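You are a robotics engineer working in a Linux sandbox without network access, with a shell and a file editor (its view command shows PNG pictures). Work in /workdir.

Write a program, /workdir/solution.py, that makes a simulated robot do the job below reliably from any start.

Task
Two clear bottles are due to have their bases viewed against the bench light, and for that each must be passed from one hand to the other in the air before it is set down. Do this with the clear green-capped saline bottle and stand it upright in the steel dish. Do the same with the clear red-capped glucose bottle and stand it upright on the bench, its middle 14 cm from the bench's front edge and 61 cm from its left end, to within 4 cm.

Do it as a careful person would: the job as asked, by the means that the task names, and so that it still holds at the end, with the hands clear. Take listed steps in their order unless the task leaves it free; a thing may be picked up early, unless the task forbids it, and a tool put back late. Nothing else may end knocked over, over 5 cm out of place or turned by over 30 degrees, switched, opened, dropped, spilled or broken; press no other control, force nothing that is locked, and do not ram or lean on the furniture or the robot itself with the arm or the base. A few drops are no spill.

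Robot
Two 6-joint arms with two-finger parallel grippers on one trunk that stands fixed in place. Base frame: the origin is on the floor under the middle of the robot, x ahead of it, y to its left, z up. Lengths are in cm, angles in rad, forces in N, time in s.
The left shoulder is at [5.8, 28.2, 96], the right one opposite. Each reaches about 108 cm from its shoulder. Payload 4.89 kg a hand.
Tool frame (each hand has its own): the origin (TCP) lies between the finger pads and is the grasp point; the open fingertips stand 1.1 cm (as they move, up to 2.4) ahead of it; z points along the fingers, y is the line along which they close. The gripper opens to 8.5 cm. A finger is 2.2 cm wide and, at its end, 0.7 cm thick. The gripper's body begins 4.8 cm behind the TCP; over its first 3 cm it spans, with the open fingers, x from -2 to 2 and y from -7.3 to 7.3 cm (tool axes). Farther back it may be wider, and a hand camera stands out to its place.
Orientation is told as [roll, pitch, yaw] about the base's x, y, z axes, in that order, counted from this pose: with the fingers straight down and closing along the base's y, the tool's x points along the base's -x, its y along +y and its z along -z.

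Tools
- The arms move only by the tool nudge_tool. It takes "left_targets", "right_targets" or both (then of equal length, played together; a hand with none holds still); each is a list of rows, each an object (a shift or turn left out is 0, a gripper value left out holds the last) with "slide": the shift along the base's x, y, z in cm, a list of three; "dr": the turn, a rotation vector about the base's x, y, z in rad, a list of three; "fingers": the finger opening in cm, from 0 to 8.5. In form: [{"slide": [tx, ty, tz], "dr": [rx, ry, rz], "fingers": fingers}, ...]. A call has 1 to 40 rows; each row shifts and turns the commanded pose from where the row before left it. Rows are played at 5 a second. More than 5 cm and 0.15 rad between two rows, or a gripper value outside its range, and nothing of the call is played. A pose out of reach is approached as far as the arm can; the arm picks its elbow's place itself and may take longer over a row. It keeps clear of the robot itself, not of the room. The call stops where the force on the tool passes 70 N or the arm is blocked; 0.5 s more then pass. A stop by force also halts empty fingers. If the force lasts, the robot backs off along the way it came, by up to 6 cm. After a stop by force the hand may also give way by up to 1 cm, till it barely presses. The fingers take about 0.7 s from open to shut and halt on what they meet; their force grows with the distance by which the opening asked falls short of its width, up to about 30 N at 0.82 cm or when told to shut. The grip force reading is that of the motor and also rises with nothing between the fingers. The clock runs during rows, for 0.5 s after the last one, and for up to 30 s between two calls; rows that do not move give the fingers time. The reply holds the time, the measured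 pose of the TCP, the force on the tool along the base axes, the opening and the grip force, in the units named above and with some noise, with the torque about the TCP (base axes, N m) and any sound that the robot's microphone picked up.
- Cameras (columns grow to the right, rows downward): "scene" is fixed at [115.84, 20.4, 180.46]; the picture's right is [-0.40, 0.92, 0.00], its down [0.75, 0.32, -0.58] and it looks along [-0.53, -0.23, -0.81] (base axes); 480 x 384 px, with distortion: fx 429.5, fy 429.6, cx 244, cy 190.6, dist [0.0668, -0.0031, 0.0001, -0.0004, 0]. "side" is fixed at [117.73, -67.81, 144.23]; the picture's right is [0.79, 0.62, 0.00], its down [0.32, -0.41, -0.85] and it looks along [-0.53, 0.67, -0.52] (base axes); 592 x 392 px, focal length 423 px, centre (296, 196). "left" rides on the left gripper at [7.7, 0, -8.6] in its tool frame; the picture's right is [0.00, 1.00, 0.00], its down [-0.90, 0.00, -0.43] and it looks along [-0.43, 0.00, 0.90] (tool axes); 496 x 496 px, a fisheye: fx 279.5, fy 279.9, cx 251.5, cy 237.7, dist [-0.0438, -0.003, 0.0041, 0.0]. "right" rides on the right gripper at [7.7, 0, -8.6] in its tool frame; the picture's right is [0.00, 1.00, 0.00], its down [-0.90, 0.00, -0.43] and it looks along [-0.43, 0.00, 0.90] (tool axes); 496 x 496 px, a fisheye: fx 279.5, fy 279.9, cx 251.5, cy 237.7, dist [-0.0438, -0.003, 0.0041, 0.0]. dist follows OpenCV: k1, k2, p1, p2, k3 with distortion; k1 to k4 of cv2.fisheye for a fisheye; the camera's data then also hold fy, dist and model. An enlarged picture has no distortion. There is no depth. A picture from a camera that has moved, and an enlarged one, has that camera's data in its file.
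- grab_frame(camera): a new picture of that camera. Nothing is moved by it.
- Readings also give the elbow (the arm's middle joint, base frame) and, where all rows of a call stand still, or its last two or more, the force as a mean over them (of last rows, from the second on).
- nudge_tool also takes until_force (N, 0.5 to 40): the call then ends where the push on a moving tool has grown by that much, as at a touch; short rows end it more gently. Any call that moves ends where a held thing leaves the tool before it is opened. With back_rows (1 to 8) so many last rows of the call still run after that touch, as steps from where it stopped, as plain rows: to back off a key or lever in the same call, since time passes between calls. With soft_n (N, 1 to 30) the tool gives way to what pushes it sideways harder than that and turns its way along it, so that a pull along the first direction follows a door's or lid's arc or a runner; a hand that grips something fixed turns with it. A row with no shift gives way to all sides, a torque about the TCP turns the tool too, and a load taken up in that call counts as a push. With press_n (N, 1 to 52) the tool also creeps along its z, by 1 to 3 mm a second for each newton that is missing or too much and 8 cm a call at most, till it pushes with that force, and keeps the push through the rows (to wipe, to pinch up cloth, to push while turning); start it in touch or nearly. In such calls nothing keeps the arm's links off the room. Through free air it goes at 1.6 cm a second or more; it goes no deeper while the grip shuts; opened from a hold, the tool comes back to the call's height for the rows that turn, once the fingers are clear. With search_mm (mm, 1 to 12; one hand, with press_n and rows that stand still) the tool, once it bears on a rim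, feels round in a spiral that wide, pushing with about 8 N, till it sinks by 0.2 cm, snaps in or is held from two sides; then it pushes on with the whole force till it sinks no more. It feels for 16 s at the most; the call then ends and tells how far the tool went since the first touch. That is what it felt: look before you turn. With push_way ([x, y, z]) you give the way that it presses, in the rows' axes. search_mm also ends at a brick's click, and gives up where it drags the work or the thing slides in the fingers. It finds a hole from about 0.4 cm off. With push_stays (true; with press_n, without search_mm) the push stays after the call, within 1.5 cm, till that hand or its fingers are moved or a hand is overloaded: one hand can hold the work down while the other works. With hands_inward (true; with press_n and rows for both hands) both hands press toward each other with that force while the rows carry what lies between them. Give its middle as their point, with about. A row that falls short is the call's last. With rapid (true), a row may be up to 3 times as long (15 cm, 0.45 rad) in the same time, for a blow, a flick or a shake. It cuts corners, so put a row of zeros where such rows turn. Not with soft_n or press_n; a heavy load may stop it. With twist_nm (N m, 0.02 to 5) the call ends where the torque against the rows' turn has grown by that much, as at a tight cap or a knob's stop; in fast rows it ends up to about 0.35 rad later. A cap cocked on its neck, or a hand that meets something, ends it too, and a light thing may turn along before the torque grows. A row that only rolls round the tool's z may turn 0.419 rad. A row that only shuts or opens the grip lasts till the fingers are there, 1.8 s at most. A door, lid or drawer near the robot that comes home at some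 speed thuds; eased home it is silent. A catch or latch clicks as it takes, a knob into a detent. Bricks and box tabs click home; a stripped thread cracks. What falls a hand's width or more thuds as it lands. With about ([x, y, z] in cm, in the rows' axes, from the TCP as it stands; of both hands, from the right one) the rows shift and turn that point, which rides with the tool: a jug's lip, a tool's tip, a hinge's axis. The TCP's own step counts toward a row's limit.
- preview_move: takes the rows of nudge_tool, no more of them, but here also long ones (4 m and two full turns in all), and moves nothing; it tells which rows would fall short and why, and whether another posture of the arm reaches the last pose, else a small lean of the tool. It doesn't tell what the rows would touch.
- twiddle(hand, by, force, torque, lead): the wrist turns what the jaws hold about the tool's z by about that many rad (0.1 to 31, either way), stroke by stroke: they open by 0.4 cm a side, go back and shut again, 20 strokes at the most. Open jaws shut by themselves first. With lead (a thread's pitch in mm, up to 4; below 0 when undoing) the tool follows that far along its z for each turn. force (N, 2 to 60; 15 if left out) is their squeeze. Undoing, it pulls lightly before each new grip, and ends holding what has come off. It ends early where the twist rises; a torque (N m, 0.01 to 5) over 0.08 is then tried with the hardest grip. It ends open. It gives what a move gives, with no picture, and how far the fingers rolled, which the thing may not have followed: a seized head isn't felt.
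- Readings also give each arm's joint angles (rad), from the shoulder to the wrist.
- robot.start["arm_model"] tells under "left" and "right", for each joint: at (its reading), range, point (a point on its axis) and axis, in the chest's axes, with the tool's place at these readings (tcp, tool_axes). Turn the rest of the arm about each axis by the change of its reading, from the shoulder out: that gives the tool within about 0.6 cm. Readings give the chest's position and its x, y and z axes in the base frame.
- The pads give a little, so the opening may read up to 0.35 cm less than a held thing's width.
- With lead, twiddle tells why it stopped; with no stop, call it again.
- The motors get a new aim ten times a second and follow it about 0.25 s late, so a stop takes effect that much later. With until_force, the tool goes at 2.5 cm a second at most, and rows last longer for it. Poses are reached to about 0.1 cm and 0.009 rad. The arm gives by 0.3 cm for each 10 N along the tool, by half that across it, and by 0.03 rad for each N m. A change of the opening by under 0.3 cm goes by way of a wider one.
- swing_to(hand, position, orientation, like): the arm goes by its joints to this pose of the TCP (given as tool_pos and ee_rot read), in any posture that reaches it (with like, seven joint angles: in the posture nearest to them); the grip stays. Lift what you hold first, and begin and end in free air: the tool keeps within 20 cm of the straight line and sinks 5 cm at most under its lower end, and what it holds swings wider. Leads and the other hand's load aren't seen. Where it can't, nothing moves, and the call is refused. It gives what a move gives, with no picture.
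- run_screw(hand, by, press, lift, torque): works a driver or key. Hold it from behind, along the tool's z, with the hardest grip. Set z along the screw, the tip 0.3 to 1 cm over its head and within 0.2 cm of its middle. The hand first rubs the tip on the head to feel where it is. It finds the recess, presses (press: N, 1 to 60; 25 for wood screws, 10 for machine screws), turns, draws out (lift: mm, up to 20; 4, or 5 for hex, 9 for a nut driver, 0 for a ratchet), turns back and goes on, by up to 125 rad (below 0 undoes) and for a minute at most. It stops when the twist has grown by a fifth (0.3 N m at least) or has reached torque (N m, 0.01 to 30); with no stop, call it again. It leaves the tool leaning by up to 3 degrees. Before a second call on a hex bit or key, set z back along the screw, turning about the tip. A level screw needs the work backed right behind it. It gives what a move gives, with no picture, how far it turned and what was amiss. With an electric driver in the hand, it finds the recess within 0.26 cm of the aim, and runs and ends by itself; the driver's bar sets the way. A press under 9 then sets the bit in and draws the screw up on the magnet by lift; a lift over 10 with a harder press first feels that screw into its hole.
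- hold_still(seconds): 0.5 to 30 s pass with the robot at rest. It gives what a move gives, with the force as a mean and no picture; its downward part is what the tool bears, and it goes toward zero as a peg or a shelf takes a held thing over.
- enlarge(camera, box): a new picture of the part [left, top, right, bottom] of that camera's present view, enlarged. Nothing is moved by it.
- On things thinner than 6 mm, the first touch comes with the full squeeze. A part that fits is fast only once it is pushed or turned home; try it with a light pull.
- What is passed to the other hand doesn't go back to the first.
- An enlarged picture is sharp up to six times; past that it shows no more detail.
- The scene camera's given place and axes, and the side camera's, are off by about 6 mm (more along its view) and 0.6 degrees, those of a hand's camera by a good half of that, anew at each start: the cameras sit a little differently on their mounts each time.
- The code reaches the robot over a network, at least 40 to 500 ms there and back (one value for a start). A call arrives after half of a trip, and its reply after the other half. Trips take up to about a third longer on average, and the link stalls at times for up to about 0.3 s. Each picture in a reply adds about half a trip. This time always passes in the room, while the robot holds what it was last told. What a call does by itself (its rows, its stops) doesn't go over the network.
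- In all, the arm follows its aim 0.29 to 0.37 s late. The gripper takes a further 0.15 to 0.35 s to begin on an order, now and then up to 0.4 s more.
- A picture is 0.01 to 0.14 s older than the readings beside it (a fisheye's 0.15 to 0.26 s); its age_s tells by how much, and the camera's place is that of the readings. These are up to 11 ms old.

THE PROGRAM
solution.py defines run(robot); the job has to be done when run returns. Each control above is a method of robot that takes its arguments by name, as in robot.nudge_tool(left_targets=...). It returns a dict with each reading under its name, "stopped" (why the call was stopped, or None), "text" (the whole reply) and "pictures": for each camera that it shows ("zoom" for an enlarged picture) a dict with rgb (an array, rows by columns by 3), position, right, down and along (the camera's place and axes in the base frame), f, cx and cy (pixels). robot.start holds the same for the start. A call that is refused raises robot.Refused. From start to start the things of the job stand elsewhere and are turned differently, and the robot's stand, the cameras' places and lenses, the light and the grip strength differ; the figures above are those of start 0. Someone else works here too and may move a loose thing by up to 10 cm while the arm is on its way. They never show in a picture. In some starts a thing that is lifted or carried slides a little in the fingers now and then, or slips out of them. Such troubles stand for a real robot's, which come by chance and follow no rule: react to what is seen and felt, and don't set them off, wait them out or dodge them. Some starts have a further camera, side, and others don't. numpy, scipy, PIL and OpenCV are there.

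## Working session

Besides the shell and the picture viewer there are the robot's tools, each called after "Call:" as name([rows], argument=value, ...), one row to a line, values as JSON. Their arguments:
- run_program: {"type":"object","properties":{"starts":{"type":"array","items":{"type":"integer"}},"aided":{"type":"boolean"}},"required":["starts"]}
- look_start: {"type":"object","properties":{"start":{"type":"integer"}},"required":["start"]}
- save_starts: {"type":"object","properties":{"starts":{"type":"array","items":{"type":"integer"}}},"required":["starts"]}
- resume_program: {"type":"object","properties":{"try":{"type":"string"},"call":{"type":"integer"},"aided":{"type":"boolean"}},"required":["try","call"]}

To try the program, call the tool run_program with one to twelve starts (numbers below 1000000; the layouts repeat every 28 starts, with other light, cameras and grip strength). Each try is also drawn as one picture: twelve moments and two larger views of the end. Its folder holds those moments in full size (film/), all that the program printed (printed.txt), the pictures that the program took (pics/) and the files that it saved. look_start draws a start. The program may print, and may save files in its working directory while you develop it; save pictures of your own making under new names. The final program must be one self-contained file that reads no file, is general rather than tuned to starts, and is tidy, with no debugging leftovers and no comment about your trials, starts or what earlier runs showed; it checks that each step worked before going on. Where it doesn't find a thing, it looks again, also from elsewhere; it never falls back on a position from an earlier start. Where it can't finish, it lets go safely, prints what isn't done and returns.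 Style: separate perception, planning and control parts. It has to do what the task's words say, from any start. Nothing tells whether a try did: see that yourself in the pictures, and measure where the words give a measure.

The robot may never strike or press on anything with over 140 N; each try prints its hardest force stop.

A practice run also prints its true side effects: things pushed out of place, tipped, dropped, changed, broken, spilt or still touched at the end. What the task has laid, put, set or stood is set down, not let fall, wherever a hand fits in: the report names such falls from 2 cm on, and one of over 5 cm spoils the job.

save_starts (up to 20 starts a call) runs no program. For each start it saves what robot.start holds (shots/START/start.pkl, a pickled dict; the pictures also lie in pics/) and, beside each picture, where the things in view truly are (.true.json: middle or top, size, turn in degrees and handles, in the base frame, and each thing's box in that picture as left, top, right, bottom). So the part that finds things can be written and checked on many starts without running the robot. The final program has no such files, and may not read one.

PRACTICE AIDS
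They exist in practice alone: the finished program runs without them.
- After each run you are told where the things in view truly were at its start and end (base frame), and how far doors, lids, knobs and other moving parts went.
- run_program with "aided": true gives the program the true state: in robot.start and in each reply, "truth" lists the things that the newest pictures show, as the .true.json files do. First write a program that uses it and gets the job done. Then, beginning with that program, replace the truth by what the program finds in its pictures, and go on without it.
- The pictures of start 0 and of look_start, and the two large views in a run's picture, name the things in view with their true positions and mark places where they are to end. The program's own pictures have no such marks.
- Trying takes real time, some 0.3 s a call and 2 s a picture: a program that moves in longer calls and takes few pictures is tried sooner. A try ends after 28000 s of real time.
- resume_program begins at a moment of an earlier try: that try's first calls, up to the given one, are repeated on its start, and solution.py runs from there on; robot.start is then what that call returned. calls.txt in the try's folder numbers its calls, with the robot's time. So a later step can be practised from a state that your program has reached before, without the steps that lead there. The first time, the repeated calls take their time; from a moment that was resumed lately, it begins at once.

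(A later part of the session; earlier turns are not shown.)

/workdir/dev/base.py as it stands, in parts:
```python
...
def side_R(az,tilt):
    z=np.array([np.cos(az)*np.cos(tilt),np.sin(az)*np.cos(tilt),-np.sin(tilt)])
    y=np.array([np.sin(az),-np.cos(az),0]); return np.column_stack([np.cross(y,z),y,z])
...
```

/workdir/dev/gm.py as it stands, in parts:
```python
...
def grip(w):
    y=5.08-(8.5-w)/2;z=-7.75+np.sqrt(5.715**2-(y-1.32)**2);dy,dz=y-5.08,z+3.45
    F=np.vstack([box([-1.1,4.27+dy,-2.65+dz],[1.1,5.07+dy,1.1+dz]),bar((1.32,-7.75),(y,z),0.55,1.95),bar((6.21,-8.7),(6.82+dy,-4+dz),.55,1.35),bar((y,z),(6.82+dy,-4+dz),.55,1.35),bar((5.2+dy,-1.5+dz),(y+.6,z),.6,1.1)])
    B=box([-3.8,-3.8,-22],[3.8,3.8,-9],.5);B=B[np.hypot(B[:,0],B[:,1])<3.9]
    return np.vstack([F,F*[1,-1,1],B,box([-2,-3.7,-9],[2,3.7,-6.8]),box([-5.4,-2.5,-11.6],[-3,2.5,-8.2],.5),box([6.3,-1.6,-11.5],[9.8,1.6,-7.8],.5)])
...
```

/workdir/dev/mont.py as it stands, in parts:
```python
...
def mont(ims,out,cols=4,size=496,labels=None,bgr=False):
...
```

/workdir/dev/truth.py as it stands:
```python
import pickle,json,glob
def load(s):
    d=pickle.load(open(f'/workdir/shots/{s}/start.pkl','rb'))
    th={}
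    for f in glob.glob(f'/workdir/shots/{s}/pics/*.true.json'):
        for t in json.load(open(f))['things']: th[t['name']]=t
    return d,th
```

Call:
run_program(starts=[1,2,3,4,5,6,7,8], aided=true)

```text
start 1: the program ran to its end; ended at 85 s after 36 calls; force stops 0; side effects: glucose bottle was let fall 3 cm into its place; picture: runs/006_start1/film.png
truly, at the start (base frame, cm): saline bottle middle [77.9, -8.8, 98.0], turned 84.0 degrees; steel dish middle [77.0, -43.0, 91.0], turned -13.0 degrees; glucose bottle middle [80.4, 10.7, 98.0], turned -28.0 degrees; steel bench top [108.5, -0.5, 90.0], turned -90.0 degrees
truly, at the end (base frame, cm): saline bottle middle [77.3, -19.0, 98.0], turned 37.0 degrees; steel dish middle [77.0, -43.0, 91.0], turned -13.0 degrees; glucose bottle middle [80.7, 10.5, 98.0], turned -23.0 degrees; steel bench top [108.5, -0.5, 90.0], turned -90.0 degrees; lab beaker middle [99.0, 21.0, 94.7], turned -70.0 degrees; wetted cefazolin vial middle [95.5, -13.0, 93.2], turned -102.0 degrees; wetted vancomycin vial middle [100.5, -13.0, 93.2], turned -74.0 degrees; wetted ampicillin vial middle [95.5, -18.0, 93.2], turned -100.0 degrees; bottle cap middle [117.0, 20.0, 105.3], turned -80.0 degrees; wetted meropenem vial middle [100.5, -18.0, 93.2], turned -110.0 degrees; blue vial rack middle [98.0, -18.0, 91.0], turned -90.0 degrees; sterile water bottle middle [117.0, 20.0, 97.9], turned -80.0 degrees; flip cap middle [112.5, -13.0, 96.3], turned -85.0 degrees; dry cefazolin vial middle [112.5, -13.0, 93.2], turned -85.0 degrees
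truly, parts that move: right bench drawer slides from 0 (shut) to 400 (open) mm: 0 at the start, 0 to 0 on the way, 0 at the end; left bench drawer slides from 0 (shut) to 400 (open) mm: 0 at the start, 0 to 0 on the way, 0 at the end
] t 0 w 8.48 Fz 0.2 -0.2
72.6 pre r [14.81  5.32 -7.13] [80.4, 10.7, 98.0] t 0 w 8.48 Fz 0.6 -0.2
74.7 pre2 r [ 7.45  2.76 -8.17] [80.4, 10.7, 98.0] t 0 w 8.48 Fz 0.2 0.4
79.1 grip r [ 0.09  0.06 -7.07] [80.4, 10.7, 98.0] t 0 w 3.66 Fz 0.2 -0.5
STOP nudge_tool stopped in row 7 (right hand): the held thing left the tool; the commanded pose is now the measured one
  >> right hand out of reach, approached as far as the arm can: row 7 (row 7: joint 3 at its end (1 is at the shoulder); short by 0.7 cm and 0.0 rad)
81.9 lift r [  0.48  -0.08 -15.46] [80.7, 10.5, 98.0] t 0 w 0.0 Fz 0.4 0.5
[{'name': 'saline bottle', 'centre': [77.3, -19.0, 98.0], 'size': [6.8, 6.8, 16.0], 'yaw': 37.0, 'tilt': 0, 'foot_top_z': [90.0, 106.0]}, {'name': 'steel dish', 'centre': [77.0, -43.0, 91.0], 'size': [15.0, 26.0, 2.0], 'yaw': -13.0, 'tilt': 0, 'foot_top_z': [90.0, 92.0]}, {'name': 'glucose bottle', 'centre': [80.7, 10.5, 98.0], 'size': [6.8, 6.8, 16.0], 'yaw': -23.0, 'tilt': 0, 'foot_top_z': [90.0, 106.0]}, {'name': 'steel bench', 'top': [108.5, -0.5, 90.0], 'size': [178.0, 85.0], 'yaw': -90.0}, {'name': 'lab beaker', 'centre': [99.0, 21.0, 94.7], 'size': [7.5, 7.1, 9.5], 'yaw': -70.0, 'tilt': 0, 'foot_top_z': [90.0, 99.5]}, {'name': 'wetted cefazolin vial', 'centre': [95.5, -13.0, 93.2], 'size': [3.0, 3.0, 5.7], 'yaw': -102.0, 'tilt': 0, 'foot_top_z': [90.4, 96.1]}, {'name': 'wetted vancomycin vial', 'centre': [100.5, -13.0, 93.2], 'size': [3.0, 3.0, 5.7], 'yaw': -74.0, 'tilt': 0, 'foot_top_z': [90.4, 96.1]}, {'name': 'wetted ampicillin vial', 'centre': [95.5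, -18.0, 93.2], 'size': [3.0, 3.0, 5.7], 'yaw': -100.0, 'tilt': 0, 'foot_top_z': [90.4, 96.1]}, {'name': 'bottle cap', 'centre': [117.0, 20.0, 105.3], 'size': [3.8, 3.8, 1.6], 'yaw': -80.0, 'tilt': 0, 'foot_top_z': [104.5, 106.1]}, {'name': 'wetted meropenem vial', 'centre': [100.5, -18.0, 93.2], 'size': [3.0, 3.0, 5.7], 'yaw': -110.0, 'tilt': 0, 'foot_top_z': [90.4, 96.1]}, {'name': 'blue vial rack', 'centre': [98.0, -18.0, 91.0], 'size': [15.6, 10.6, 2.0], 'yaw': -90.0, 'tilt': 0, 'foot_top_z': [90.0, 92.0]}, {'name': 'sterile water bottle', 'centre': [117.0, 20.0, 97.9], 'size': [6.8, 6.8, 15.8], 'yaw': -80.0, 'tilt': 0, 'foot_top_z': [90.0, 105.8]}, {'name': 'flip cap', 'centre': [112.5, -13.0, 96.3], 'size': [2.2, 2.2, 0.3], 'yaw': -85.0, 'tilt': 0, 'foot_top_z': [96.1, 96.5]}, {'name': 'dry cefazolin vial', 'centre': [112.5, -13.0, 93.2], 'size': [3.0, 3.0, 5.7], 'yaw': -85.0, 'tilt': 0, 'foot_top_z': [90.4, 96.1]}]

start 2: the program ran to its end; ended at 111 s after 50 calls; force stops 0; side effects: none; picture: runs/006_start2/film.png
truly, at the start (base frame, cm): saline bottle middle [77.5, -8.9, 98.0], turned -138.0 degrees; steel dish middle [74.8, -35.0, 91.0], turned -83.0 degrees; glucose bottle middle [74.2, 10.9, 98.0], turned 25.0 degrees; steel bench top [108.5, -0.5, 90.0], turned -90.0 degrees
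truly, at the end (base frame, cm): saline bottle middle [74.8, -35.1, 98.4], turned 124.0 degrees; steel dish middle [74.8, -35.0, 91.0], turned -83.0 degrees; glucose bottle middle [78.9, 29.0, 98.0], turned 115.0 degrees; steel bench top [108.5, -0.5, 90.0], turned -90.0 degrees
truly, parts that move: right bench drawer slides from 0 (shut) to 400 (open) mm: 0 at the start, 0 to 0 on the way, 0 at the end; left bench drawer slides from 0 (shut) to 400 (open) mm: 0 at the start, 0 to 0 on the way, 0 at the end; stirrer plate stir dial turns from 0 (shut) to 180 (open) degrees: 0 at the start, 0 to 0 on the way, 0 at the end
4.4 rin r [ 0.03 -0.1  -7.14] [77.0, -10.5, 107.0] t 0 w 8.52 Fz -4.8 0.0
37.5 both r [-0.01 -0.06 -7.15] [77.0, -10.5, 107.0] t 0 w 3.73 Fz -4.7 1.0
39.6 rel r [-0.02  0.02 -7.17] [77.0, -10.4, 106.9] t 0 w 3.73 Fz -0.2 -0.3
42.0 ret r [-0.02  0.02 -7.16] [77.0, -10.4, 106.9] t 0 w 3.73 Fz -1.7 0.1
45.1 ghome r [-0.02  0.01 -7.16] [77.0, -10.4, 106.9] t 0 w 3.73 Fz 0.0 -0.8
48.8 over r [-0.02  0.   -7.17] [74.8, -35.0, 103.5] t 0 w 3.73 Fz 0.5 0.5
STOP nudge_tool stopped in row 16 (right hand): the force on the tool changed by as much as was asked; the commanded pose now lies on the row's line, as far along as the tool got
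52.8 down r [-0.03 -0.06 -7.14] [74.8, -35.1, 98.4] t 0 w 3.73 Fz -0.2 0.1
57.2 end r [ 10.04  -4.25 -12.23] [74.8, -35.1, 98.4] t 0 w 8.52 Fz -0.4 0.6
62.5 pre r [15.04  5.42 -7.17] [74.2, 10.9, 98.0] t 0 w 8.52 Fz -0.1 0.2
64.2 pre2 r [ 7.52  2.82 -8.01] [74.2, 10.9, 98.0] t 0 w 8.52 Fz 0.1 0.2
68.4 grip r [-0.03  0.04 -7.24] [74.2, 10.9, 98.0] t 0 w 3.69 Fz -0.3 -0.8
70.5 lift r [-0.01  0.01 -7.27] [74.2, 10.9, 106.8] t 0 w 3.69 Fz 1.1 -4.2
72.7 at r [-0.07 -0.03 -7.2 ] [76.9, 4.5, 106.9] t 0 w 3.69 Fz 0.5 -4.8
75.4 rpre l [ 5.59 -9.55  1.43] [76.9, 4.5, 106.9] t 0 w 8.52 Fz -0.6 -3.7
81.0 rin l [-0.02  0.07  1.56] [76.9, 4.5, 106.9] t 0 w 8.52 Fz -0.2 -3.6
83.9 both l [-0.05  0.03  1.55] [76.9, 4.5, 106.9] t 0 w 6.68 Fz 0.9 -4.3
86.4 rel l [-0.03  0.09  1.53] [76.9, 4.5, 106.8] t 0 w 6.68 Fz 0.3 -0.2
88.4 ret l [-0.02  0.1   1.53] [76.9, 4.5, 106.8] t 0 w 6.68 Fz -0.2 0.2
91.3 ghome l [-0.02  0.1   1.53] [76.9, 4.5, 106.8] t 0 w 6.68 Fz 0.4 -0.1
96.1 over l [-0.07 -0.02  1.48] [79.0, 29.0, 103.0] t 1 w 6.68 Fz -0.2 -0.5
STOP nudge_tool stopped in row 16 (left hand): the force on the tool changed by as much as was asked; the commanded pose now lies on the row's line, as far along as the tool got
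100.2 down l [-0.07  0.01  1.52] [79.0, 29.0, 98.0] t 1 w 6.68 Fz 1.2 0.2
105.4 end l [11.5   0.01 -1.5 ] [78.9, 29.0, 98.0] t 0 w 8.52 Fz 0.4 -0.8
[{'name': 'saline bottle', 'centre': [74.8, -35.1, 98.4], 'size': [6.8, 6.8, 16.0], 'yaw': 124.0, 'tilt': 0, 'foot_top_z': [90.4, 106.4]}, {'name': 'steel dish', 'centre': [74.8, -35.0, 91.0], 'size': [15.0, 26.0, 2.0], 'yaw': -83.0, 'tilt': 0, 'foot_top_z': [90.0, 92.0]}, {'name': 'glucose bottle', 'centre': [78.9, 29.0, 98.0], 'size': [6.8, 6.8, 16.0], 'yaw': 115.0, 'tilt': 0, 'foot_top_z': [90.0, 106.0]}, {'name': 'steel bench', 'top': [108.5, -0.5, 90.0], 'size': [178.0, 85.0], 'yaw': -90.0}]

start 3: the program ran to its end; ended at 67 s after 35 calls; force stops 0; side effects: none; picture: runs/006_start3/film.png
truly, at the start (base frame, cm): saline bottle middle [72.3, -0.6, 98.0], turned -11.0 degrees; steel dish middle [73.0, -33.0, 91.0], turned 19.0 degrees; glucose bottle middle [75.9, 21.6, 98.0], turned 79.0 degrees; steel bench top [108.5, 9.5, 90.0], turned -90.0 degrees
truly, at the end (base frame, cm): saline bottle middle [73.1, -33.1, 98.4], turned -105.0 degrees; steel dish middle [73.0, -33.0, 91.0], turned 19.0 degrees; glucose bottle middle [75.9, 21.6, 98.0], turned 79.0 degrees; steel bench top [108.5, 9.5, 90.0], turned -90.0 degrees; left bench drawer middle [83.6, 35.3, 77.2], slid to 0.0 (shut 0.0, open 40.0); wetted cefazolin vial middle [95.5, -3.0, 93.2], turned -102.0 degrees; lab beaker middle [99.0, 31.0, 94.7], turned -70.0 degrees; wetted ampicillin vial middle [95.5, -8.0, 93.2], turned -100.0 degrees
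truly, parts that move: right bench drawer slides from 0 (shut) to 400 (open) mm: 0 at the start, 0 to 0 on the way, 0 at the end; left bench drawer slides from 0 (shut) to 400 (open) mm: 0 at the start, 0 to 0 on the way, 0 at the end
09 -7.23] [77.2, -0.5, 106.8] t 0 w 3.68 Fz -4.5 0.6
35.9 rel r [ 0.16  0.07 -7.26] [77.2, -0.5, 106.7] t 0 w 3.68 Fz -0.5 0.7
37.8 ret r [ 0.15  0.07 -7.24] [77.2, -0.5, 106.7] t 0 w 3.68 Fz -0.5 -0.1
40.1 ghome r [ 0.17  0.07 -7.25] [77.2, -0.5, 106.7] t 0 w 3.68 Fz 0.6 0.0
45.2 over r [ 0.2  -0.05 -7.16] [73.2, -33.2, 103.6] t 0 w 3.68 Fz -0.8 -0.1
STOP nudge_tool stopped in row 16 (right hand): the force on the tool changed by as much as was asked; the commanded pose now lies on the row's line, as far along as the tool got
49.1 down r [ 0.16 -0.11 -7.25] [73.2, -33.0, 98.4] t 0 w 3.68 Fz -0.5 1.4
54.1 end r [ 10.33  -3.84 -12.28] [73.1, -33.1, 98.4] t 0 w 8.51 Fz -0.7 0.5
59.5 pre r [15.03  5.11 -6.81] [75.9, 21.6, 98.0] t 0 w 8.51 Fz -1.2 0.4
  >> right hand out of reach, approached as far as the arm can: row 1 (row 1: the arm would meet the other arm; short by 1.9 cm and 0.0 rad)
60.6 pre2 r [14.25  4.9  -6.86] [75.9, 21.6, 98.0] t 0 w 8.51 Fz -0.4 0.3
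  >> right hand out of reach, approached as far as the arm can: row 1 (row 1: the arm would meet the other arm; short by 1.2 cm and 0.0 rad)
63.7 grip r [14.16  4.92 -6.89] [75.9, 21.6, 98.0] t 0 w 0.0 Fz 0.7 -0.8
  >> right hand out of reach, approached as far as the arm can: row 1 (row 1: the arm would meet the other arm; short by 1.5 cm and 0.0 rad)
64.6 lift r [14.16  4.93 -6.9 ] [75.9, 21.6, 98.0] t 0 w 0.0 Fz -0.1 -1.3
[{'name': 'saline bottle', 'centre': [73.1, -33.1, 98.4], 'size': [6.8, 6.8, 16.0], 'yaw': -105.0, 'tilt': 0, 'foot_top_z': [90.4, 106.4]}, {'name': 'steel dish', 'centre': [73.0, -33.0, 91.0], 'size': [15.0, 26.0, 2.0], 'yaw': 19.0, 'tilt': 0, 'foot_top_z': [90.0, 92.0]}, {'name': 'glucose bottle', 'centre': [75.9, 21.6, 98.0], 'size': [6.8, 6.8, 16.0], 'yaw': 79.0, 'tilt': 0, 'foot_top_z': [90.0, 106.0]}, {'name': 'steel bench', 'top': [108.5, 9.5, 90.0], 'size': [178.0, 85.0], 'yaw': -90.0}, {'name': 'left bench drawer', 'centre': [83.6, 35.3, 77.2], 'handles': [[62.3, 35.3, 79.5]], 'moves': 'slides', 'axis': [-1.0, 0.0, 0.0], 'now': 0.0, 'shut_open': [0.0, 40.0]}, {'name': 'wetted cefazolin vial', 'centre': [95.5, -3.0, 93.2], 'size': [3.0, 3.0, 5.7], 'yaw': -102.0, 'tilt': 0, 'foot_top_z': [90.4, 96.1]}, {'name': 'lab beaker', 'centre': [99.0, 31.0, 94.7], 'size': [7.5, 7.1, 9.5], 'yaw': -70.0, 'tilt': 0, 'foot_top_z': [90.0, 99.5]}, {'name': 'wetted ampicillin vial', 'centre': [95.5, -8.0, 93.2], 'size': [3.0, 3.0, 5.7], 'yaw': -100.0, 'tilt': 0, 'foot_top_z': [90.4, 96.1]}]

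start 4: the program ran to its end; ended at 117 s after 50 calls; force stops 0; side effects: none; picture: runs/006_start4/film.png
truly, at the start (base frame, cm): saline bottle middle [74.1, -6.4, 98.0], turned 132.0 degrees; steel dish middle [81.2, -34.2, 91.0], turned 178.0 degrees; glucose bottle middle [74.1, 13.4, 98.0], turned 125.0 degrees; steel bench top [108.5, 4.5, 90.0], turned -90.0 degrees
truly, at the end (base frame, cm): saline bottle middle [81.0, -34.1, 98.4], turned 36.0 degrees; steel dish middle [81.2, -34.2, 91.0], turned 178.0 degrees; glucose bottle middle [79.4, 34.1, 98.0], turned -145.0 degrees; steel bench top [108.5, 4.5, 90.0], turned -90.0 degrees
truly, parts that move: right bench drawer slides from 0 (shut) to 400 (open) mm: 0 at the start, 0 to 0 on the way, 0 at the end; left bench drawer slides from 0 (shut) to 400 (open) mm: 0 at the start, 0 to 0 on the way, 0 at the end; stop button slides from 0 (shut) to 5 (open) mm: -0 at the start, -0 to -0 on the way, -0 at the end; stirrer plate stir dial turns from 0 (shut) to 180 (open) degrees: 0 at the start, 0 to 0 on the way, 0 at the end
.3 -0.5
35.5 rin r [-0.07 -0.1  -7.09] [77.2, -5.8, 106.8] t 0 w 8.53 Fz -4.8 0.1
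38.9 both r [-0.06 -0.1  -7.09] [77.2, -5.8, 106.8] t 0 w 3.73 Fz -3.6 -0.1
41.2 rel r [-0.06 -0.02 -7.11] [77.2, -5.7, 106.7] t 0 w 3.73 Fz -0.4 -0.1
43.3 ret r [-0.05 -0.04 -7.11] [77.2, -5.7, 106.7] t 0 w 3.73 Fz -0.7 0.4
46.3 ghome r [-0.05 -0.03 -7.12] [77.2, -5.7, 106.7] t 0 w 3.73 Fz 0.4 -0.3
50.8 over r [-0.15  0.15 -7.06] [81.2, -34.1, 103.5] t 1 w 3.73 Fz -0.4 -0.2
STOP nudge_tool stopped in row 16 (right hand): the force on the tool changed by as much as was asked; the commanded pose now lies on the row's line, as far along as the tool got
54.8 down r [-0.08  0.11 -7.1 ] [81.0, -34.1, 98.4] t 0 w 3.73 Fz -0.2 1.0
59.9 end r [ 10.12  -3.82 -12.17] [81.0, -34.1, 98.4] t 0 w 8.55 Fz -0.6 0.5
66.1 pre r [15.11  5.21 -6.95] [74.1, 13.4, 98.0] t 0 w 8.55 Fz 0.0 0.3
68.1 pre2 r [ 7.42  2.72 -7.84] [74.1, 13.4, 98.0] t 0 w 8.55 Fz -0.4 0.3
72.5 grip r [ 0.06  0.08 -7.36] [74.1, 13.4, 98.0] t 0 w 3.73 Fz 1.2 0.3
74.8 lift r [ 0.04  0.   -7.33] [74.3, 13.3, 106.8] t 0 w 3.73 Fz 0.6 -3.7
77.1 at r [ 0.05  0.09 -7.31] [77.0, 9.7, 106.8] t 0 w 3.73 Fz -0.2 -4.5
80.0 rpre l [ 5.47 -9.57  1.6 ] [77.0, 9.7, 106.8] t 0 w 8.51 Fz 0.2 -4.5
85.8 rin l [0.06 0.08 1.32] [77.0, 9.7, 106.8] t 0 w 8.51 Fz 0.5 -3.8
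88.9 both l [ 0.03 -0.05  1.32] [77.0, 9.6, 106.8] t 0 w 6.72 Fz 0.9 -4.7
91.5 rel l [ 0.02 -0.02  1.3 ] [77.0, 9.6, 106.7] t 0 w 6.72 Fz 0.2 -0.6
93.7 ret l [ 0.02 -0.01  1.3 ] [77.0, 9.6, 106.7] t 0 w 6.72 Fz 0.1 0.6
96.9 ghome l [-0.01 -0.03  1.28] [76.9, 9.6, 106.7] t 0 w 6.72 Fz 1.1 0.0
101.8 over l [-0.03  0.03  1.32] [78.6, 33.9, 103.2] t 0 w 6.72 Fz 0.8 -0.4
STOP nudge_tool stopped in row 16 (left hand): the force on the tool changed by as much as was asked; the commanded pose now lies on the row's line, as far along as the tool got
106.0 down l [ 0.01 -0.02  1.28] [79.4, 34.1, 98.0] t 0 w 6.72 Fz -0.2 -0.7
111.5 end l [11.68 -0.02 -1.41] [79.4, 34.1, 98.0] t 0 w 8.53 Fz 0.6 -0.5
[{'name': 'saline bottle', 'centre': [81.0, -34.1, 98.4], 'size': [6.8, 6.8, 16.0], 'yaw': 36.0, 'tilt': 0, 'foot_top_z': [90.4, 106.4]}, {'name': 'steel dish', 'centre': [81.2, -34.2, 91.0], 'size': [15.0, 26.0, 2.0], 'yaw': 178.0, 'tilt': 0, 'foot_top_z': [90.0, 92.0]}, {'name': 'glucose bottle', 'centre': [79.4, 34.1, 98.0], 'size': [6.8, 6.8, 16.0], 'yaw': -145.0, 'tilt': 0, 'foot_top_z': [90.0, 106.0]}, {'name': 'steel bench', 'top': [108.5, 4.5, 90.0], 'size': [178.0, 85.0], 'yaw': -90.0}]

start 5: the program ran to its end; ended at 104 s after 50 calls; force stops 0; side effects: none; picture: runs/006_start5/film.png
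truly, at the start (base frame, cm): saline bottle middle [72.8, -8.2, 98.0], turned 123.0 degrees; steel dish middle [73.3, -46.5, 91.0], turned 169.0 degrees; glucose bottle middle [71.6, 8.3, 98.0], turned 36.0 degrees; steel bench top [103.5, -0.5, 90.0], turned -90.0 degrees
truly, at the end (base frame, cm): saline bottle middle [73.3, -46.3, 98.4], turned 8.0 degrees; steel dish middle [73.3, -46.5, 91.0], turned 169.0 degrees; glucose bottle middle [74.3, 28.9, 98.0], turned 126.0 degrees; steel bench top [103.5, -0.5, 90.0], turned -90.0 degrees
truly, parts that move: right bench drawer slides from 0 (shut) to 400 (open) mm: 0 at the start, 0 to 0 on the way, 0 at the end; left bench drawer slides from 0 (shut) to 400 (open) mm: 0 at the start, 0 to 0 on the way, 0 at the end; stop button slides from 0 (shut) to 5 (open) mm: -0 at the start, -0 to -0 on the way, -0 at the end; speed dial turns from 0 (shut) to 90 (open) degrees: 0 at the start, 0 to 0 on the way, 0 at the end; stirrer plate stir dial turns from 0 (shut) to 180 (open) degrees: 0 at the start, 0 to 0 on the way, 0 at the end
 w 8.5 Fz -4.3 1.0
31.9 rin r [-0.13 -0.05 -7.12] [72.2, -10.7, 106.8] t 0 w 8.5 Fz -4.5 0.0
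34.6 both r [-0.14 -0.02 -7.14] [72.2, -10.7, 106.8] t 1 w 3.7 Fz -3.6 0.2
36.5 rel r [-0.16 -0.05 -7.16] [72.2, -10.7, 106.7] t 1 w 3.7 Fz 0.2 0.0
38.5 ret r [-0.16 -0.06 -7.16] [72.2, -10.7, 106.7] t 1 w 3.7 Fz -0.1 0.2
41.3 ghome r [-0.15 -0.07 -7.16] [72.2, -10.7, 106.7] t 1 w 3.7 Fz -0.2 -0.9
46.0 over r [-0.14  0.06 -7.16] [73.2, -46.6, 103.6] t 0 w 3.7 Fz -0.2 -0.2
STOP nudge_tool stopped in row 16 (right hand): the force on the tool changed by as much as was asked; the commanded pose now lies on the row's line, as far along as the tool got
49.7 down r [-0.1   0.13 -7.14] [73.3, -46.3, 98.4] t 0 w 3.7 Fz -0.3 0.9
54.1 end r [  8.26  -6.85 -12.3 ] [73.3, -46.3, 98.4] t 0 w 8.46 Fz 0.0 0.8
59.1 pre r [15.12  5.5  -7.07] [71.6, 8.3, 98.0] t 0 w 8.46 Fz -0.4 -0.8
60.6 pre2 r [ 7.5   2.84 -8.01] [71.6, 8.3, 98.0] t 0 w 8.46 Fz 0.6 -0.1
64.5 grip r [ 0.04 -0.09 -7.08] [71.6, 8.3, 98.0] t 0 w 3.73 Fz -1.6 -0.5
66.7 lift r [-0.03 -0.01 -7.04] [71.6, 8.3, 107.0] t 1 w 3.73 Fz 0.1 -4.1
68.5 at r [ 0.08 -0.14 -7.05] [72.1, 4.4, 107.2] t 1 w 3.73 Fz -0.1 -3.9
71.1 rpre l [ 5.52 -9.43  1.42] [72.1, 4.4, 107.2] t 1 w 8.51 Fz -0.5 -3.6
76.3 rin l [-0.08 -0.24  1.67] [72.1, 4.4, 107.2] t 1 w 8.51 Fz 0.1 -4.2
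78.7 both l [ 0.02 -0.1   1.68] [72.2, 4.5, 107.2] t 1 w 6.71 Fz 0.3 -3.8
81.0 rel l [ 0.11 -0.09  1.66] [72.3, 4.5, 107.2] t 1 w 6.71 Fz 1.1 -0.5
82.9 ret l [ 0.02 -0.19  1.65] [72.2, 4.4, 107.2] t 1 w 6.71 Fz 0.3 0.5
85.5 ghome l [ 0.11 -0.1   1.62] [72.3, 4.5, 107.1] t 1 w 6.71 Fz -0.1 0.7
89.9 over l [0.18 0.03 1.68] [74.1, 29.0, 103.1] t 1 w 6.71 Fz 0.2 -0.2
STOP nudge_tool stopped in row 16 (left hand): the force on the tool changed by as much as was asked; the commanded pose now lies on the row's line, as far along as the tool got
93.8 down l [0.21 0.02 1.64] [74.3, 29.0, 98.0] t 0 w 6.71 Fz -0.2 0.2
98.8 end l [11.91 -0.02 -1.36] [74.3, 28.9, 98.0] t 0 w 8.51 Fz 0.0 -0.5
[{'name': 'saline bottle', 'centre': [73.3, -46.3, 98.4], 'size': [6.8, 6.8, 16.0], 'yaw': 8.0, 'tilt': 0, 'foot_top_z': [90.4, 106.4]}, {'name': 'steel dish', 'centre': [73.3, -46.5, 91.0], 'size': [15.0, 26.0, 2.0], 'yaw': 169.0, 'tilt': 0, 'foot_top_z': [90.0, 92.0]}, {'name': 'glucose bottle', 'centre': [74.3, 28.9, 98.0], 'size': [6.8, 6.8, 16.0], 'yaw': 126.0, 'tilt': 0, 'foot_top_z': [90.0, 106.0]}, {'name': 'steel bench', 'top': [103.5, -0.5, 90.0], 'size': [178.0, 85.0], 'yaw': -90.0}]

start 6: the program ran to its end; ended at 25 s after 12 calls; force stops 0; side effects: fluid is still touched; saline bottle was let fall 3 cm into its place; picture: runs/006_start6/film.png
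truly, at the start (base frame, cm): saline bottle middle [74.2, -4.5, 98.0], turned -70.0 degrees; steel dish middle [76.1, -40.3, 91.0], turned 87.0 degrees; glucose bottle middle [75.8, 16.5, 98.0], turned -40.0 degrees; steel bench top [108.5, 4.5, 90.0], turned -90.0 degrees; stop button middle [54.0, -63.9, 131.2], slid to -0.0 (shut 0.0, open 0.5); wetted ampicillin vial middle [95.5, -13.0, 93.2], turned -100.0 degrees
truly, at the end (base frame, cm): saline bottle middle [74.0, -4.5, 98.0], turned -65.0 degrees; steel dish middle [76.1, -40.3, 91.0], turned 87.0 degrees; glucose bottle middle [75.8, 16.5, 98.0], turned -40.0 degrees; steel bench top [108.5, 4.5, 90.0], turned -90.0 degrees; wetted cefazolin vial middle [95.5, -8.0, 93.2], turned -102.0 degrees; wetted ampicillin vial middle [95.5, -13.0, 93.2], turned -100.0 degrees; wetted vancomycin vial middle [100.5, -8.0, 93.2], turned -74.0 degrees; blue vial rack middle [98.0, -13.0, 91.0], turned -90.0 degrees; wetted meropenem vial middle [100.5, -13.0, 93.2], turned -110.0 degrees; right bench drawer middle [83.6, -20.3, 77.2], slid to 0.0 (shut 0.0, open 40.0); flip cap middle [112.5, -8.0, 96.3], turned -85.0 degrees; flip cap middle [112.5, -13.0, 96.3], turned -79.0 degrees; dry cefazolin vial middle [112.5, -8.0, 93.2], turned -85.0 degrees; lab beaker middle [99.0, 26.0, 94.7], turned -70.0 degrees; dry ampicillin vial middle [112.5, -13.0, 93.2], turned -79.0 degrees; white vial rack middle [115.0, -13.0, 91.0], turned -90.0 degrees
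truly, parts that move: stop button slides from 0 (shut) to 5 (open) mm: -0 at the start, -0 to -0 on the way, -0 at the end; right bench drawer slides from 0 (shut) to 400 (open) mm: 0 at the start, 0 to 0 on the way, 0 at the end; left bench drawer slides from 0 (shut) to 400 (open) mm: 0 at the start, 0 to 0 on the way, 0 at the end
.26 -5.37 -5.04] [74.2, -4.5, 98.0] t 0 w 8.5 Fz 0.0 0.1
15.9 pre2 l [ 7.26 -2.85  0.59] [74.2, -4.5, 98.0] t 0 w 8.5 Fz -0.7 -0.1
20.2 grip l [-0.05  0.05  1.47] [74.2, -4.5, 98.0] t 0 w 6.68 Fz -0.1 -0.2
22.7 lift l [-0.18 -0.01 -7.46] [74.0, -4.5, 98.0] t 1 w 3.69 Fz -0.2 -1.3
[{'name': 'saline bottle', 'centre': [74.0, -4.5, 98.0], 'size': [6.8, 6.8, 16.0], 'yaw': -65.0, 'tilt': 1, 'foot_top_z': [90.0, 106.1]}, {'name': 'steel dish', 'centre': [76.1, -40.3, 91.0], 'size': [15.0, 26.0, 2.0], 'yaw': 87.0, 'tilt': 0, 'foot_top_z': [90.0, 92.0]}, {'name': 'glucose bottle', 'centre': [75.8, 16.5, 98.0], 'size': [6.8, 6.8, 16.0], 'yaw': -40.0, 'tilt': 0, 'foot_top_z': [90.0, 106.0]}, {'name': 'steel bench', 'top': [108.5, 4.5, 90.0], 'size': [178.0, 85.0], 'yaw': -90.0}, {'name': 'wetted cefazolin vial', 'centre': [95.5, -8.0, 93.2], 'size': [3.0, 3.0, 5.7], 'yaw': -102.0, 'tilt': 0, 'foot_top_z': [90.4, 96.1]}, {'name': 'wetted ampicillin vial', 'centre': [95.5, -13.0, 93.2], 'size': [3.0, 3.0, 5.7], 'yaw': -100.0, 'tilt': 0, 'foot_top_z': [90.4, 96.1]}, {'name': 'wetted vancomycin vial', 'centre': [100.5, -8.0, 93.2], 'size': [3.0, 3.0, 5.7], 'yaw': -74.0, 'tilt': 0, 'foot_top_z': [90.4, 96.1]}, {'name': 'blue vial rack', 'centre': [98.0, -13.0, 91.0], 'size': [15.6, 10.6, 2.0], 'yaw': -90.0, 'tilt': 0, 'foot_top_z': [90.0, 92.0]}, {'name': 'wetted meropenem vial', 'centre': [100.5, -13.0, 93.2], 'size': [3.0, 3.0, 5.7], 'yaw': -110.0, 'tilt':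 0, 'foot_top_z': [90.4, 96.1]}, {'name': 'right bench drawer', 'centre': [83.6, -20.3, 77.2], 'handles': [[62.3, -20.3, 79.5]], 'moves': 'slides', 'axis': [-1.0, 0.0, 0.0], 'now': 0.0, 'shut_open': [0.0, 40.0]}, {'name': 'flip cap', 'centre': [112.5, -8.0, 96.3], 'size': [2.2, 2.2, 0.3], 'yaw': -85.0, 'tilt': 0, 'foot_top_z': [96.1, 96.5]}, {'name': 'flip cap', 'centre': [112.5, -13.0, 96.3], 'size': [2.2, 2.2, 0.3], 'yaw': -79.0, 'tilt': 0, 'foot_top_z': [96.1, 96.5]}, {'name': 'dry cefazolin vial', 'centre': [112.5, -8.0, 93.2], 'size': [3.0, 3.0, 5.7], 'yaw': -85.0, 'tilt': 0, 'foot_top_z': [90.4, 96.1]}, {'name': 'lab beaker', 'centre': [99.0, 26.0, 94.7], 'size': [7.5, 7.1, 9.5], 'yaw': -70.0, 'tilt': 0, 'foot_top_z': [90.0, 99.5]}, {'name': 'dry ampicillin vial', 'centre': [112.5, -13.0, 93.2], 'size': [3.0, 3.0, 5.7], 'yaw': -79.0, 'tilt': 0, 'foot_top_z': [90.4, 96.1]}, {'name': 'white vial rack', 'centre': [115.0, -13.0, 91.0], 'size': [15.6, 10.6, 2.0], 'yaw': -90.0, 'tilt': 0, 'foot_top_z': [90.0, 92.0]}]

start 7: the program ran to its end; ended at 75 s after 35 calls; force stops 0; side effects: fluid is still touched; picture: runs/006_start7/film.png
truly, at the start (base frame, cm): saline bottle middle [84.5, -5.4, 98.0], turned -16.0 degrees; steel dish middle [82.5, -33.7, 91.0], turned 12.0 degrees; glucose bottle middle [80.7, 16.6, 98.0], turned 79.0 degrees; steel bench top [113.5, 4.5, 90.0], turned -90.0 degrees
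truly, at the end (base frame, cm): saline bottle middle [82.5, -33.6, 98.4], turned -111.0 degrees; steel dish middle [82.5, -33.7, 91.0], turned 12.0 degrees; glucose bottle middle [80.6, 16.4, 98.7], turned 79.0 degrees; steel bench top [113.5, 4.5, 90.0], turned -90.0 degrees; lab beaker middle [104.0, 26.0, 94.7], turned -70.0 degrees; left bench drawer middle [88.6, 30.3, 77.2], slid to 0.0 (shut 0.0, open 40.0); wetted cefazolin vial middle [100.5, -8.0, 93.2], turned -102.0 degrees; wetted vancomycin vial middle [105.5, -8.0, 93.2], turned -74.0 degrees; wetted ampicillin vial middle [100.5, -13.0, 93.2], turned -100.0 degrees; blue vial rack middle [103.0, -13.0, 91.0], turned -90.0 degrees; wetted meropenem vial middle [105.5, -13.0, 93.2], turned -110.0 degrees; bottle cap middle [122.0, 25.0, 105.3], turned -80.0 degrees; sterile water bottle middle [122.0, 25.0, 97.9], turned -80.0 degrees
truly, parts that move: right bench drawer slides from 0 (shut) to 400 (open) mm: 0 at the start, 0 to 0 on the way, 0 at the end; left bench drawer slides from 0 (shut) to 400 (open) mm: 0 at the start, 0 to 0 on the way, 0 at the end
 Fz -0.5 0.2
58.4 end r [ 10.2   -3.68 -12.46] [82.5, -33.6, 98.4] t 0 w 8.51 Fz 0.3 -1.1
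64.7 pre r [15.15  5.53 -7.15] [80.7, 16.6, 98.0] t 0 w 8.51 Fz 0.7 -0.1
66.6 pre2 r [ 7.53  2.65 -8.04] [80.7, 16.6, 98.0] t 0 w 8.51 Fz 0.3 -0.5
  >> right hand out of reach, approached as far as the arm can: row 6 (row 6: joint 3 at its end (1 is at the shoulder); short by 0.8 cm and 0.0 rad)
70.7 grip r [ 0.56  0.24 -7.14] [80.7, 16.5, 98.0] t 0 w 3.72 Fz -0.4 -0.3
  >> right hand out of reach, approached as far as the arm can: row 1 (row 1: joint 3 at its end (1 is at the shoulder); short by 0.9 cm and 0.0 rad)
71.9 lift r [ 0.58  0.29 -7.15] [80.6, 16.4, 98.6] t 1 w 3.72 Fz 0.1 -4.8
[{'name': 'saline bottle', 'centre': [82.5, -33.6, 98.4], 'size': [6.8, 6.8, 16.0], 'yaw': -111.0, 'tilt': 0, 'foot_top_z': [90.4, 106.4]}, {'name': 'steel dish', 'centre': [82.5, -33.7, 91.0], 'size': [15.0, 26.0, 2.0], 'yaw': 12.0, 'tilt': 0, 'foot_top_z': [90.0, 92.0]}, {'name': 'glucose bottle', 'centre': [80.6, 16.4, 98.7], 'size': [6.8, 6.8, 16.0], 'yaw': 79.0, 'tilt': 1, 'foot_top_z': [90.6, 106.7]}, {'name': 'steel bench', 'top': [113.5, 4.5, 90.0], 'size': [178.0, 85.0], 'yaw': -90.0}, {'name': 'lab beaker', 'centre': [104.0, 26.0, 94.7], 'size': [7.5, 7.1, 9.5], 'yaw': -70.0, 'tilt': 0, 'foot_top_z': [90.0, 99.5]}, {'name': 'left bench drawer', 'centre': [88.6, 30.3, 77.2], 'handles': [[67.3, 30.3, 79.5]], 'moves': 'slides', 'axis': [-1.0, 0.0, 0.0], 'now': 0.0, 'shut_open': [0.0, 40.0]}, {'name': 'wetted cefazolin vial', 'centre': [100.5, -8.0, 93.2], 'size': [3.0, 3.0, 5.7], 'yaw': -102.0, 'tilt': 0, 'foot_top_z': [90.4, 96.1]}, {'name': 'wetted vancomycin vial', 'centre': [105.5, -8.0, 93.2], 'size': [3.0, 3.0, 5.7], 'yaw': -74.0, 'tilt': 0, 'foot_top_z': [90.4, 96.1]}, {'name': 'wetted ampicillin vial', 'centre': [100.5, -13.0, 93.2], 'size': [3.0, 3.0, 5.7], 'yaw': -100.0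, 'tilt': 0, 'foot_top_z': [90.4, 96.1]}, {'name': 'blue vial rack', 'centre': [103.0, -13.0, 91.0], 'size': [15.6, 10.6, 2.0], 'yaw': -90.0, 'tilt': 0, 'foot_top_z': [90.0, 92.0]}, {'name': 'wetted meropenem vial', 'centre': [105.5, -13.0, 93.2], 'size': [3.0, 3.0, 5.7], 'yaw': -110.0, 'tilt': 0, 'foot_top_z': [90.4, 96.1]}, {'name': 'bottle cap', 'centre': [122.0, 25.0, 105.3], 'size': [3.8, 3.8, 1.6], 'yaw': -80.0, 'tilt': 0, 'foot_top_z': [104.5, 106.1]}, {'name': 'sterile water bottle', 'centre': [122.0, 25.0, 97.9], 'size': [6.8, 6.8, 15.8], 'yaw': -80.0, 'tilt': 0, 'foot_top_z': [90.0, 105.8]}]

start 8: the program ran to its end; ended at 69 s after 35 calls; force stops 0; side effects: fluid is still touched; picture: runs/006_start8/film.png
truly, at the start (base frame, cm): saline bottle middle [82.7, -6.8, 98.0], turned 101.0 degrees; steel dish middle [79.8, -32.7, 91.0], turned -146.0 degrees; glucose bottle middle [83.2, 13.9, 98.0], turned 133.0 degrees; steel bench top [113.5, 4.5, 90.0], turned -90.0 degrees
truly, at the end (base frame, cm): saline bottle middle [79.9, -32.8, 98.4], turned 8.0 degrees; steel dish middle [79.8, -32.7, 91.0], turned -146.0 degrees; glucose bottle middle [83.1, 13.8, 98.6], turned 133.0 degrees; steel bench top [113.5, 4.5, 90.0], turned -90.0 degrees; lab beaker middle [104.0, 26.0, 94.7], turned -70.0 degrees; wetted cefazolin vial middle [100.5, -8.0, 93.2], turned -102.0 degrees; left bench drawer middle [88.6, 30.3, 77.2], slid to 0.0 (shut 0.0, open 40.0); wetted vancomycin vial middle [105.5, -8.0, 93.2], turned -74.0 degrees; wetted ampicillin vial middle [100.5, -13.0, 93.2], turned -100.0 degrees; blue vial rack middle [103.0, -13.0, 91.0], turned -90.0 degrees; wetted meropenem vial middle [105.5, -13.0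, 93.2], turned -110.0 degrees; bottle cap middle [122.0, 25.0, 105.3], turned -80.0 degrees; flip cap middle [117.5, -8.0, 96.3], turned -85.0 degrees; sterile water bottle middle [122.0, 25.0, 97.9], turned -80.0 degrees; dry cefazolin vial middle [117.5, -8.0, 93.2], turned -85.0 degrees; right bench drawer middle [88.6, -20.3, 77.2], slid to 0.0 (shut 0.0, open 40.0)
truly, parts that move: right bench drawer slides from 0 (shut) to 400 (open) mm: 0 at the start, 0 to 0 on the way, 0 at the end; left bench drawer slides from 0 (shut) to 400 (open) mm: 0 at the start, 0 to 0 on the way, 0 at the end
0.4 -0.8
  >> right hand out of reach, approached as far as the arm can: row 1 (row 1: joint 3 at its end (1 is at the shoulder); short by 0.7 cm and 0.0 rad)
65.9 lift r [ 0.8   0.28 -7.07] [83.2, 13.7, 98.5] t 0 w 3.72 Fz -0.1 -3.7
[{'name': 'saline bottle', 'centre': [79.9, -32.8, 98.4], 'size': [6.8, 6.8, 16.0], 'yaw': 8.0, 'tilt': 0, 'foot_top_z': [90.4, 106.4]}, {'name': 'steel dish', 'centre': [79.8, -32.7, 91.0], 'size': [15.0, 26.0, 2.0], 'yaw': -146.0, 'tilt': 0, 'foot_top_z': [90.0, 92.0]}, {'name': 'glucose bottle', 'centre': [83.1, 13.8, 98.6], 'size': [6.8, 6.8, 16.0], 'yaw': 133.0, 'tilt': 0, 'foot_top_z': [90.6, 106.6]}, {'name': 'steel bench', 'top': [113.5, 4.5, 90.0], 'size': [178.0, 85.0], 'yaw': -90.0}, {'name': 'lab beaker', 'centre': [104.0, 26.0, 94.7], 'size': [7.5, 7.1, 9.5], 'yaw': -70.0, 'tilt': 0, 'foot_top_z': [90.0, 99.5]}, {'name': 'wetted cefazolin vial', 'centre': [100.5, -8.0, 93.2], 'size': [3.0, 3.0, 5.7], 'yaw': -102.0, 'tilt': 0, 'foot_top_z': [90.4, 96.1]}, {'name': 'left bench drawer', 'centre': [88.6, 30.3, 77.2], 'handles': [[67.3, 30.3, 79.5]], 'moves': 'slides', 'axis': [-1.0, 0.0, 0.0], 'now': 0.0, 'shut_open': [0.0, 40.0]}, {'name':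 'wetted vancomycin vial', 'centre': [105.5, -8.0, 93.2], 'size': [3.0, 3.0, 5.7], 'yaw': -74.0, 'tilt': 0, 'foot_top_z': [90.4, 96.1]}, {'name': 'wetted ampicillin vial', 'centre': [100.5, -13.0, 93.2], 'size': [3.0, 3.0, 5.7], 'yaw': -100.0, 'tilt': 0, 'foot_top_z': [90.4, 96.1]}, {'name': 'blue vial rack', 'centre': [103.0, -13.0, 91.0], 'size': [15.6, 10.6, 2.0], 'yaw': -90.0, 'tilt': 0, 'foot_top_z': [90.0, 92.0]}, {'name': 'wetted meropenem vial', 'centre': [105.5, -13.0, 93.2], 'size': [3.0, 3.0, 5.7], 'yaw': -110.0, 'tilt': 0, 'foot_top_z': [90.4, 96.1]}, {'name': 'bottle cap', 'centre': [122.0, 25.0, 105.3], 'size': [3.8, 3.8, 1.6], 'yaw': -80.0, 'tilt': 0, 'foot_top_z': [104.5, 106.1]}, {'name': 'flip cap', 'centre': [117.5, -8.0, 96.3], 'size': [2.2, 2.2, 0.3], 'yaw': -85.0, 'tilt': 0, 'foot_top_z': [96.1, 96.5]}, {'name': 'sterile water bottle', 'centre': [122.0, 25.0, 97.9], 'size': [6.8, 6.8, 15.8], 'yaw': -80.0, 'tilt': 0, 'foot_top_z': [90.0, 105.8]}, {'name': 'dry cefazolin vial', 'centre': [117.5, -8.0, 93.2], 'size': [3.0, 3.0, 5.7], 'yaw': -85.0, 'tilt': 0, 'foot_top_z': [90.4, 96.1]}, {'name': 'right bench drawer', 'centre': [88.6, -20.3, 77.2], 'handles': [[67.3, -20.3, 79.5]], 'moves': 'slides', 'axis': [-1.0, 0.0, 0.0], 'now': 0.0, 'shut_open': [0.0, 40.0]}]
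```

```bash
cd /workdir; head -22 runs/006_start1/printed.txt | cut -c1-170;  head -8 runs/006_start6/printed.txt | cut -c1-170; grep -h "STOP\|>>" runs/006_start*/printed.txt | grep -v "as much as" | cut -c1-140
```

```text
16.1 pre l [15.06 -5.47 -5.04] [77.9, -8.8, 98.0] t 0 w 8.51 Fz 0.0 -1.0
18.5 pre2 l [ 7.48 -2.79  0.6 ] [77.9, -8.8, 98.0] t 0 w 8.51 Fz 0.2 0.4
23.1 grip l [0.04 0.01 1.48] [77.9, -8.8, 98.0] t 0 w 6.75 Fz 0.7 -0.2
25.4 lift l [0.02 0.04 1.5 ] [77.9, -8.8, 107.0] t 0 w 6.75 Fz -4.7 0.2
27.6 at l [ 0.   -0.01  1.47] [77.0, -10.5, 107.0] t 0 w 6.75 Fz -4.1 -0.4
30.2 rpre r [ 7.23  8.52 -7.09] [77.1, -10.5, 107.0] t 0 w 8.51 Fz -3.7 -0.1
36.2 rin r [ 0.07 -0.05 -7.01] [77.1, -10.5, 107.0] t 0 w 8.51 Fz -5.2 -0.4
38.9 both r [ 0.05 -0.03 -7.1 ] [77.1, -10.5, 107.0] t 0 w 3.7 Fz -4.7 0.7
41.0 rel r [ 0.02 -0.06 -7.11] [77.1, -10.5, 106.9] t 0 w 3.7 Fz -0.2 -0.7
43.2 ret r [ 0.02  0.03 -7.11] [77.1, -10.4, 106.9] t 0 w 3.7 Fz -0.4 0.1
46.7 ghome r [ 0.02 -0.06 -7.11] [77.1, -10.5, 106.9] t 0 w 3.7 Fz -0.6 0.4
STOP nudge_tool stopped in row 11 (right hand): the held thing left the tool; the commanded pose is now the measured one
50.2 over r [  0.15   8.1  -14.19] [77.3, -19.0, 98.0] t 0 w 0.01 Fz 1.0 0.0
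61.2 down r [ 0.09 23.77 -6.6 ] [77.3, -19.0, 98.0] t 0 w 0.01 Fz 0.9 -0.2
66.2 end r [  9.15  17.57 -11.72] [77.3, -19.0, 98.0] t 0 w 8.48 Fz 0.2 -0.2
72.6 pre r [14.81  5.32 -7.13] [80.4, 10.7, 98.0] t 0 w 8.48 Fz 0.6 -0.2
74.7 pre2 r [ 7.45  2.76 -8.17] [80.4, 10.7, 98.0] t 0 w 8.48 Fz 0.2 0.4
79.1 grip r [ 0.09  0.06 -7.07] [80.4, 10.7, 98.0] t 0 w 3.66 Fz 0.2 -0.5
STOP nudge_tool stopped in row 7 (right hand): the held thing left the tool; the commanded pose is now the measured one
  >> right hand out of reach, approached as far as the arm can: row 7 (row 7: joint 3 at its end (1 is at the shoulder); short by 0.7 cm and 0.0 rad)
81.9 lift r [  0.48  -0.08 -15.46] [80.7, 10.5, 98.0] t 0 w 0.0 Fz 0.4 0.5
[{'name': 'saline bottle', 'centre': [77.3, -19.0, 98.0], 'size': [6.8, 6.8, 16.0], 'yaw': 37.0, 'tilt': 0, 'foot_top_z': [90.0, 106.0]}, {'name': 'steel dish', 'centre':
14.3 pre l [15.26 -5.37 -5.04] [74.2, -4.5, 98.0] t 0 w 8.5 Fz 0.0 0.1
15.9 pre2 l [ 7.26 -2.85  0.59] [74.2, -4.5, 98.0] t 0 w 8.5 Fz -0.7 -0.1
20.2 grip l [-0.05  0.05  1.47] [74.2, -4.5, 98.0] t 0 w 6.68 Fz -0.1 -0.2
22.7 lift l [-0.18 -0.01 -7.46] [74.0, -4.5, 98.0] t 1 w 3.69 Fz -0.2 -1.3
[{'name': 'saline bottle', 'centre': [74.0, -4.5, 98.0], 'size': [6.8, 6.8, 16.0], 'yaw': -65.0, 'tilt': 1, 'foot_top_z': [90.0, 106.1]}, {'name': 'steel dish', 'centre':
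STOP nudge_tool stopped in row 11 (right hand): the held thing left the tool; the commanded pose is now the measured one
STOP nudge_tool stopped in row 7 (right hand): the held thing left the tool; the commanded pose is now the measured one
  >> right hand out of reach, approached as far as the arm can: row 7 (row 7: joint 3 at its end (1 is at the shoulder); short by 0.7 cm and
  >> right hand out of reach, approached as far as the arm can: row 1 (row 1: the arm would meet the other arm; short by 1.9 cm and 0.0 rad)
  >> right hand out of reach, approached as far as the arm can: row 1 (row 1: the arm would meet the other arm; short by 1.2 cm and 0.0 rad)
  >> right hand out of reach, approached as far as the arm can: row 1 (row 1: the arm would meet the other arm; short by 1.5 cm and 0.0 rad)
  >> right hand out of reach, approached as far as the arm can: row 6 (row 6: joint 3 at its end (1 is at the shoulder); short by 0.8 cm and
  >> right hand out of reach, approached as far as the arm can: row 1 (row 1: joint 3 at its end (1 is at the shoulder); short by 0.9 cm and
  >> right hand out of reach, approached as far as the arm can: row 6 (row 6: joint 3 at its end (1 is at the shoulder); short by 1.0 cm and
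  >> right hand out of reach, approached as far as the arm can: row 1 (row 1: joint 3 at its end (1 is at the shoulder); short by 0.7 cm and
```

```bash
cd /workdir/dev; python3 -c "
from gm import *
np.set_printoptions(precision=1,suppress=True)
G={w:grip(w) for w in (3.8,6.0,6.8,8.5)}
for daz in (80,90,100,110,125):
  o=[]
  for hg,tg,tr in ((6.5,15,25),(6.5,10,20),(6.5,8,10),(7.5,10,20),(5.5,10,20),(7,6,15)):
    m=9
    for wg,wr,back in ((6.8,6.0,0),(6.8,6.0,2),(6.8,6.0,5),(8.5,3.8,0)):
        a=np.radians(daz)
        A=G[wg]@side_R(0,np.radians(tg)).T+[0,0,hg]
        B=G[wr]@side_R(a,np.radians(tr)).T+[0,0,14.9]-back*np.array([np.cos(a),np.sin(a),0])
        m=min(m,cKDTree(A).query(B)[0].min())
    o.append(f'{hg}/{tg}/{tr}:{m:.1f}')
  print(daz,o)
from truth import *; from mont import mont
import pickle
ims=[]
for s in (1,2,3,4,5,7):
    P=pickle.load(open(f'../runs/006_start{s}/pics.pkl','rb'))
    for k in ('sal_pre_left',):
        im=P[k][0]['rgb'];ims+= [im[255:395,90:230],im[255:395,280:420]]
mont(ims,'../pics/a.png',4,420)
print({k:v for k,v in P[k][0].items() if k!='rgb'})
"
```

```text
80 ['6.5/15/25:0.0', '6.5/10/20:0.1', '6.5/8/10:0.1', '7.5/10/20:0.1', '5.5/10/20:0.1', '7/6/15:0.3']
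90 ['6.5/15/25:0.2', '6.5/10/20:0.6', '6.5/8/10:1.0', '7.5/10/20:0.6', '5.5/10/20:0.7', '7/6/15:1.1']
100 ['6.5/15/25:0.9', '6.5/10/20:1.6', '6.5/8/10:2.1', '7.5/10/20:1.7', '5.5/10/20:1.5', '7/6/15:2.2']
110 ['6.5/15/25:1.2', '6.5/10/20:2.0', '6.5/8/10:2.3', '7.5/10/20:2.2', '5.5/10/20:1.8', '7/6/15:2.6']
125 ['6.5/15/25:1.3', '6.5/10/20:2.0', '6.5/8/10:2.2', '7.5/10/20:2.1', '5.5/10/20:1.8', '7/6/15:2.6']
{'position': array([ 63.4,   2.1, 112.5]), 'right': array([-0.3, -0.9, -0. ]), 'down': array([-0.6,  0.2, -0.8]), 'along': array([ 0.7, -0.3, -0.6]), 'f': 279.5, 'cx': 251.5, 'cy': 237.7, 'fy': 279.9, 'dist': array([-0., -0.,  0.,  0.]), 'model': 'fisheye', 'age_s': 0.23}
```

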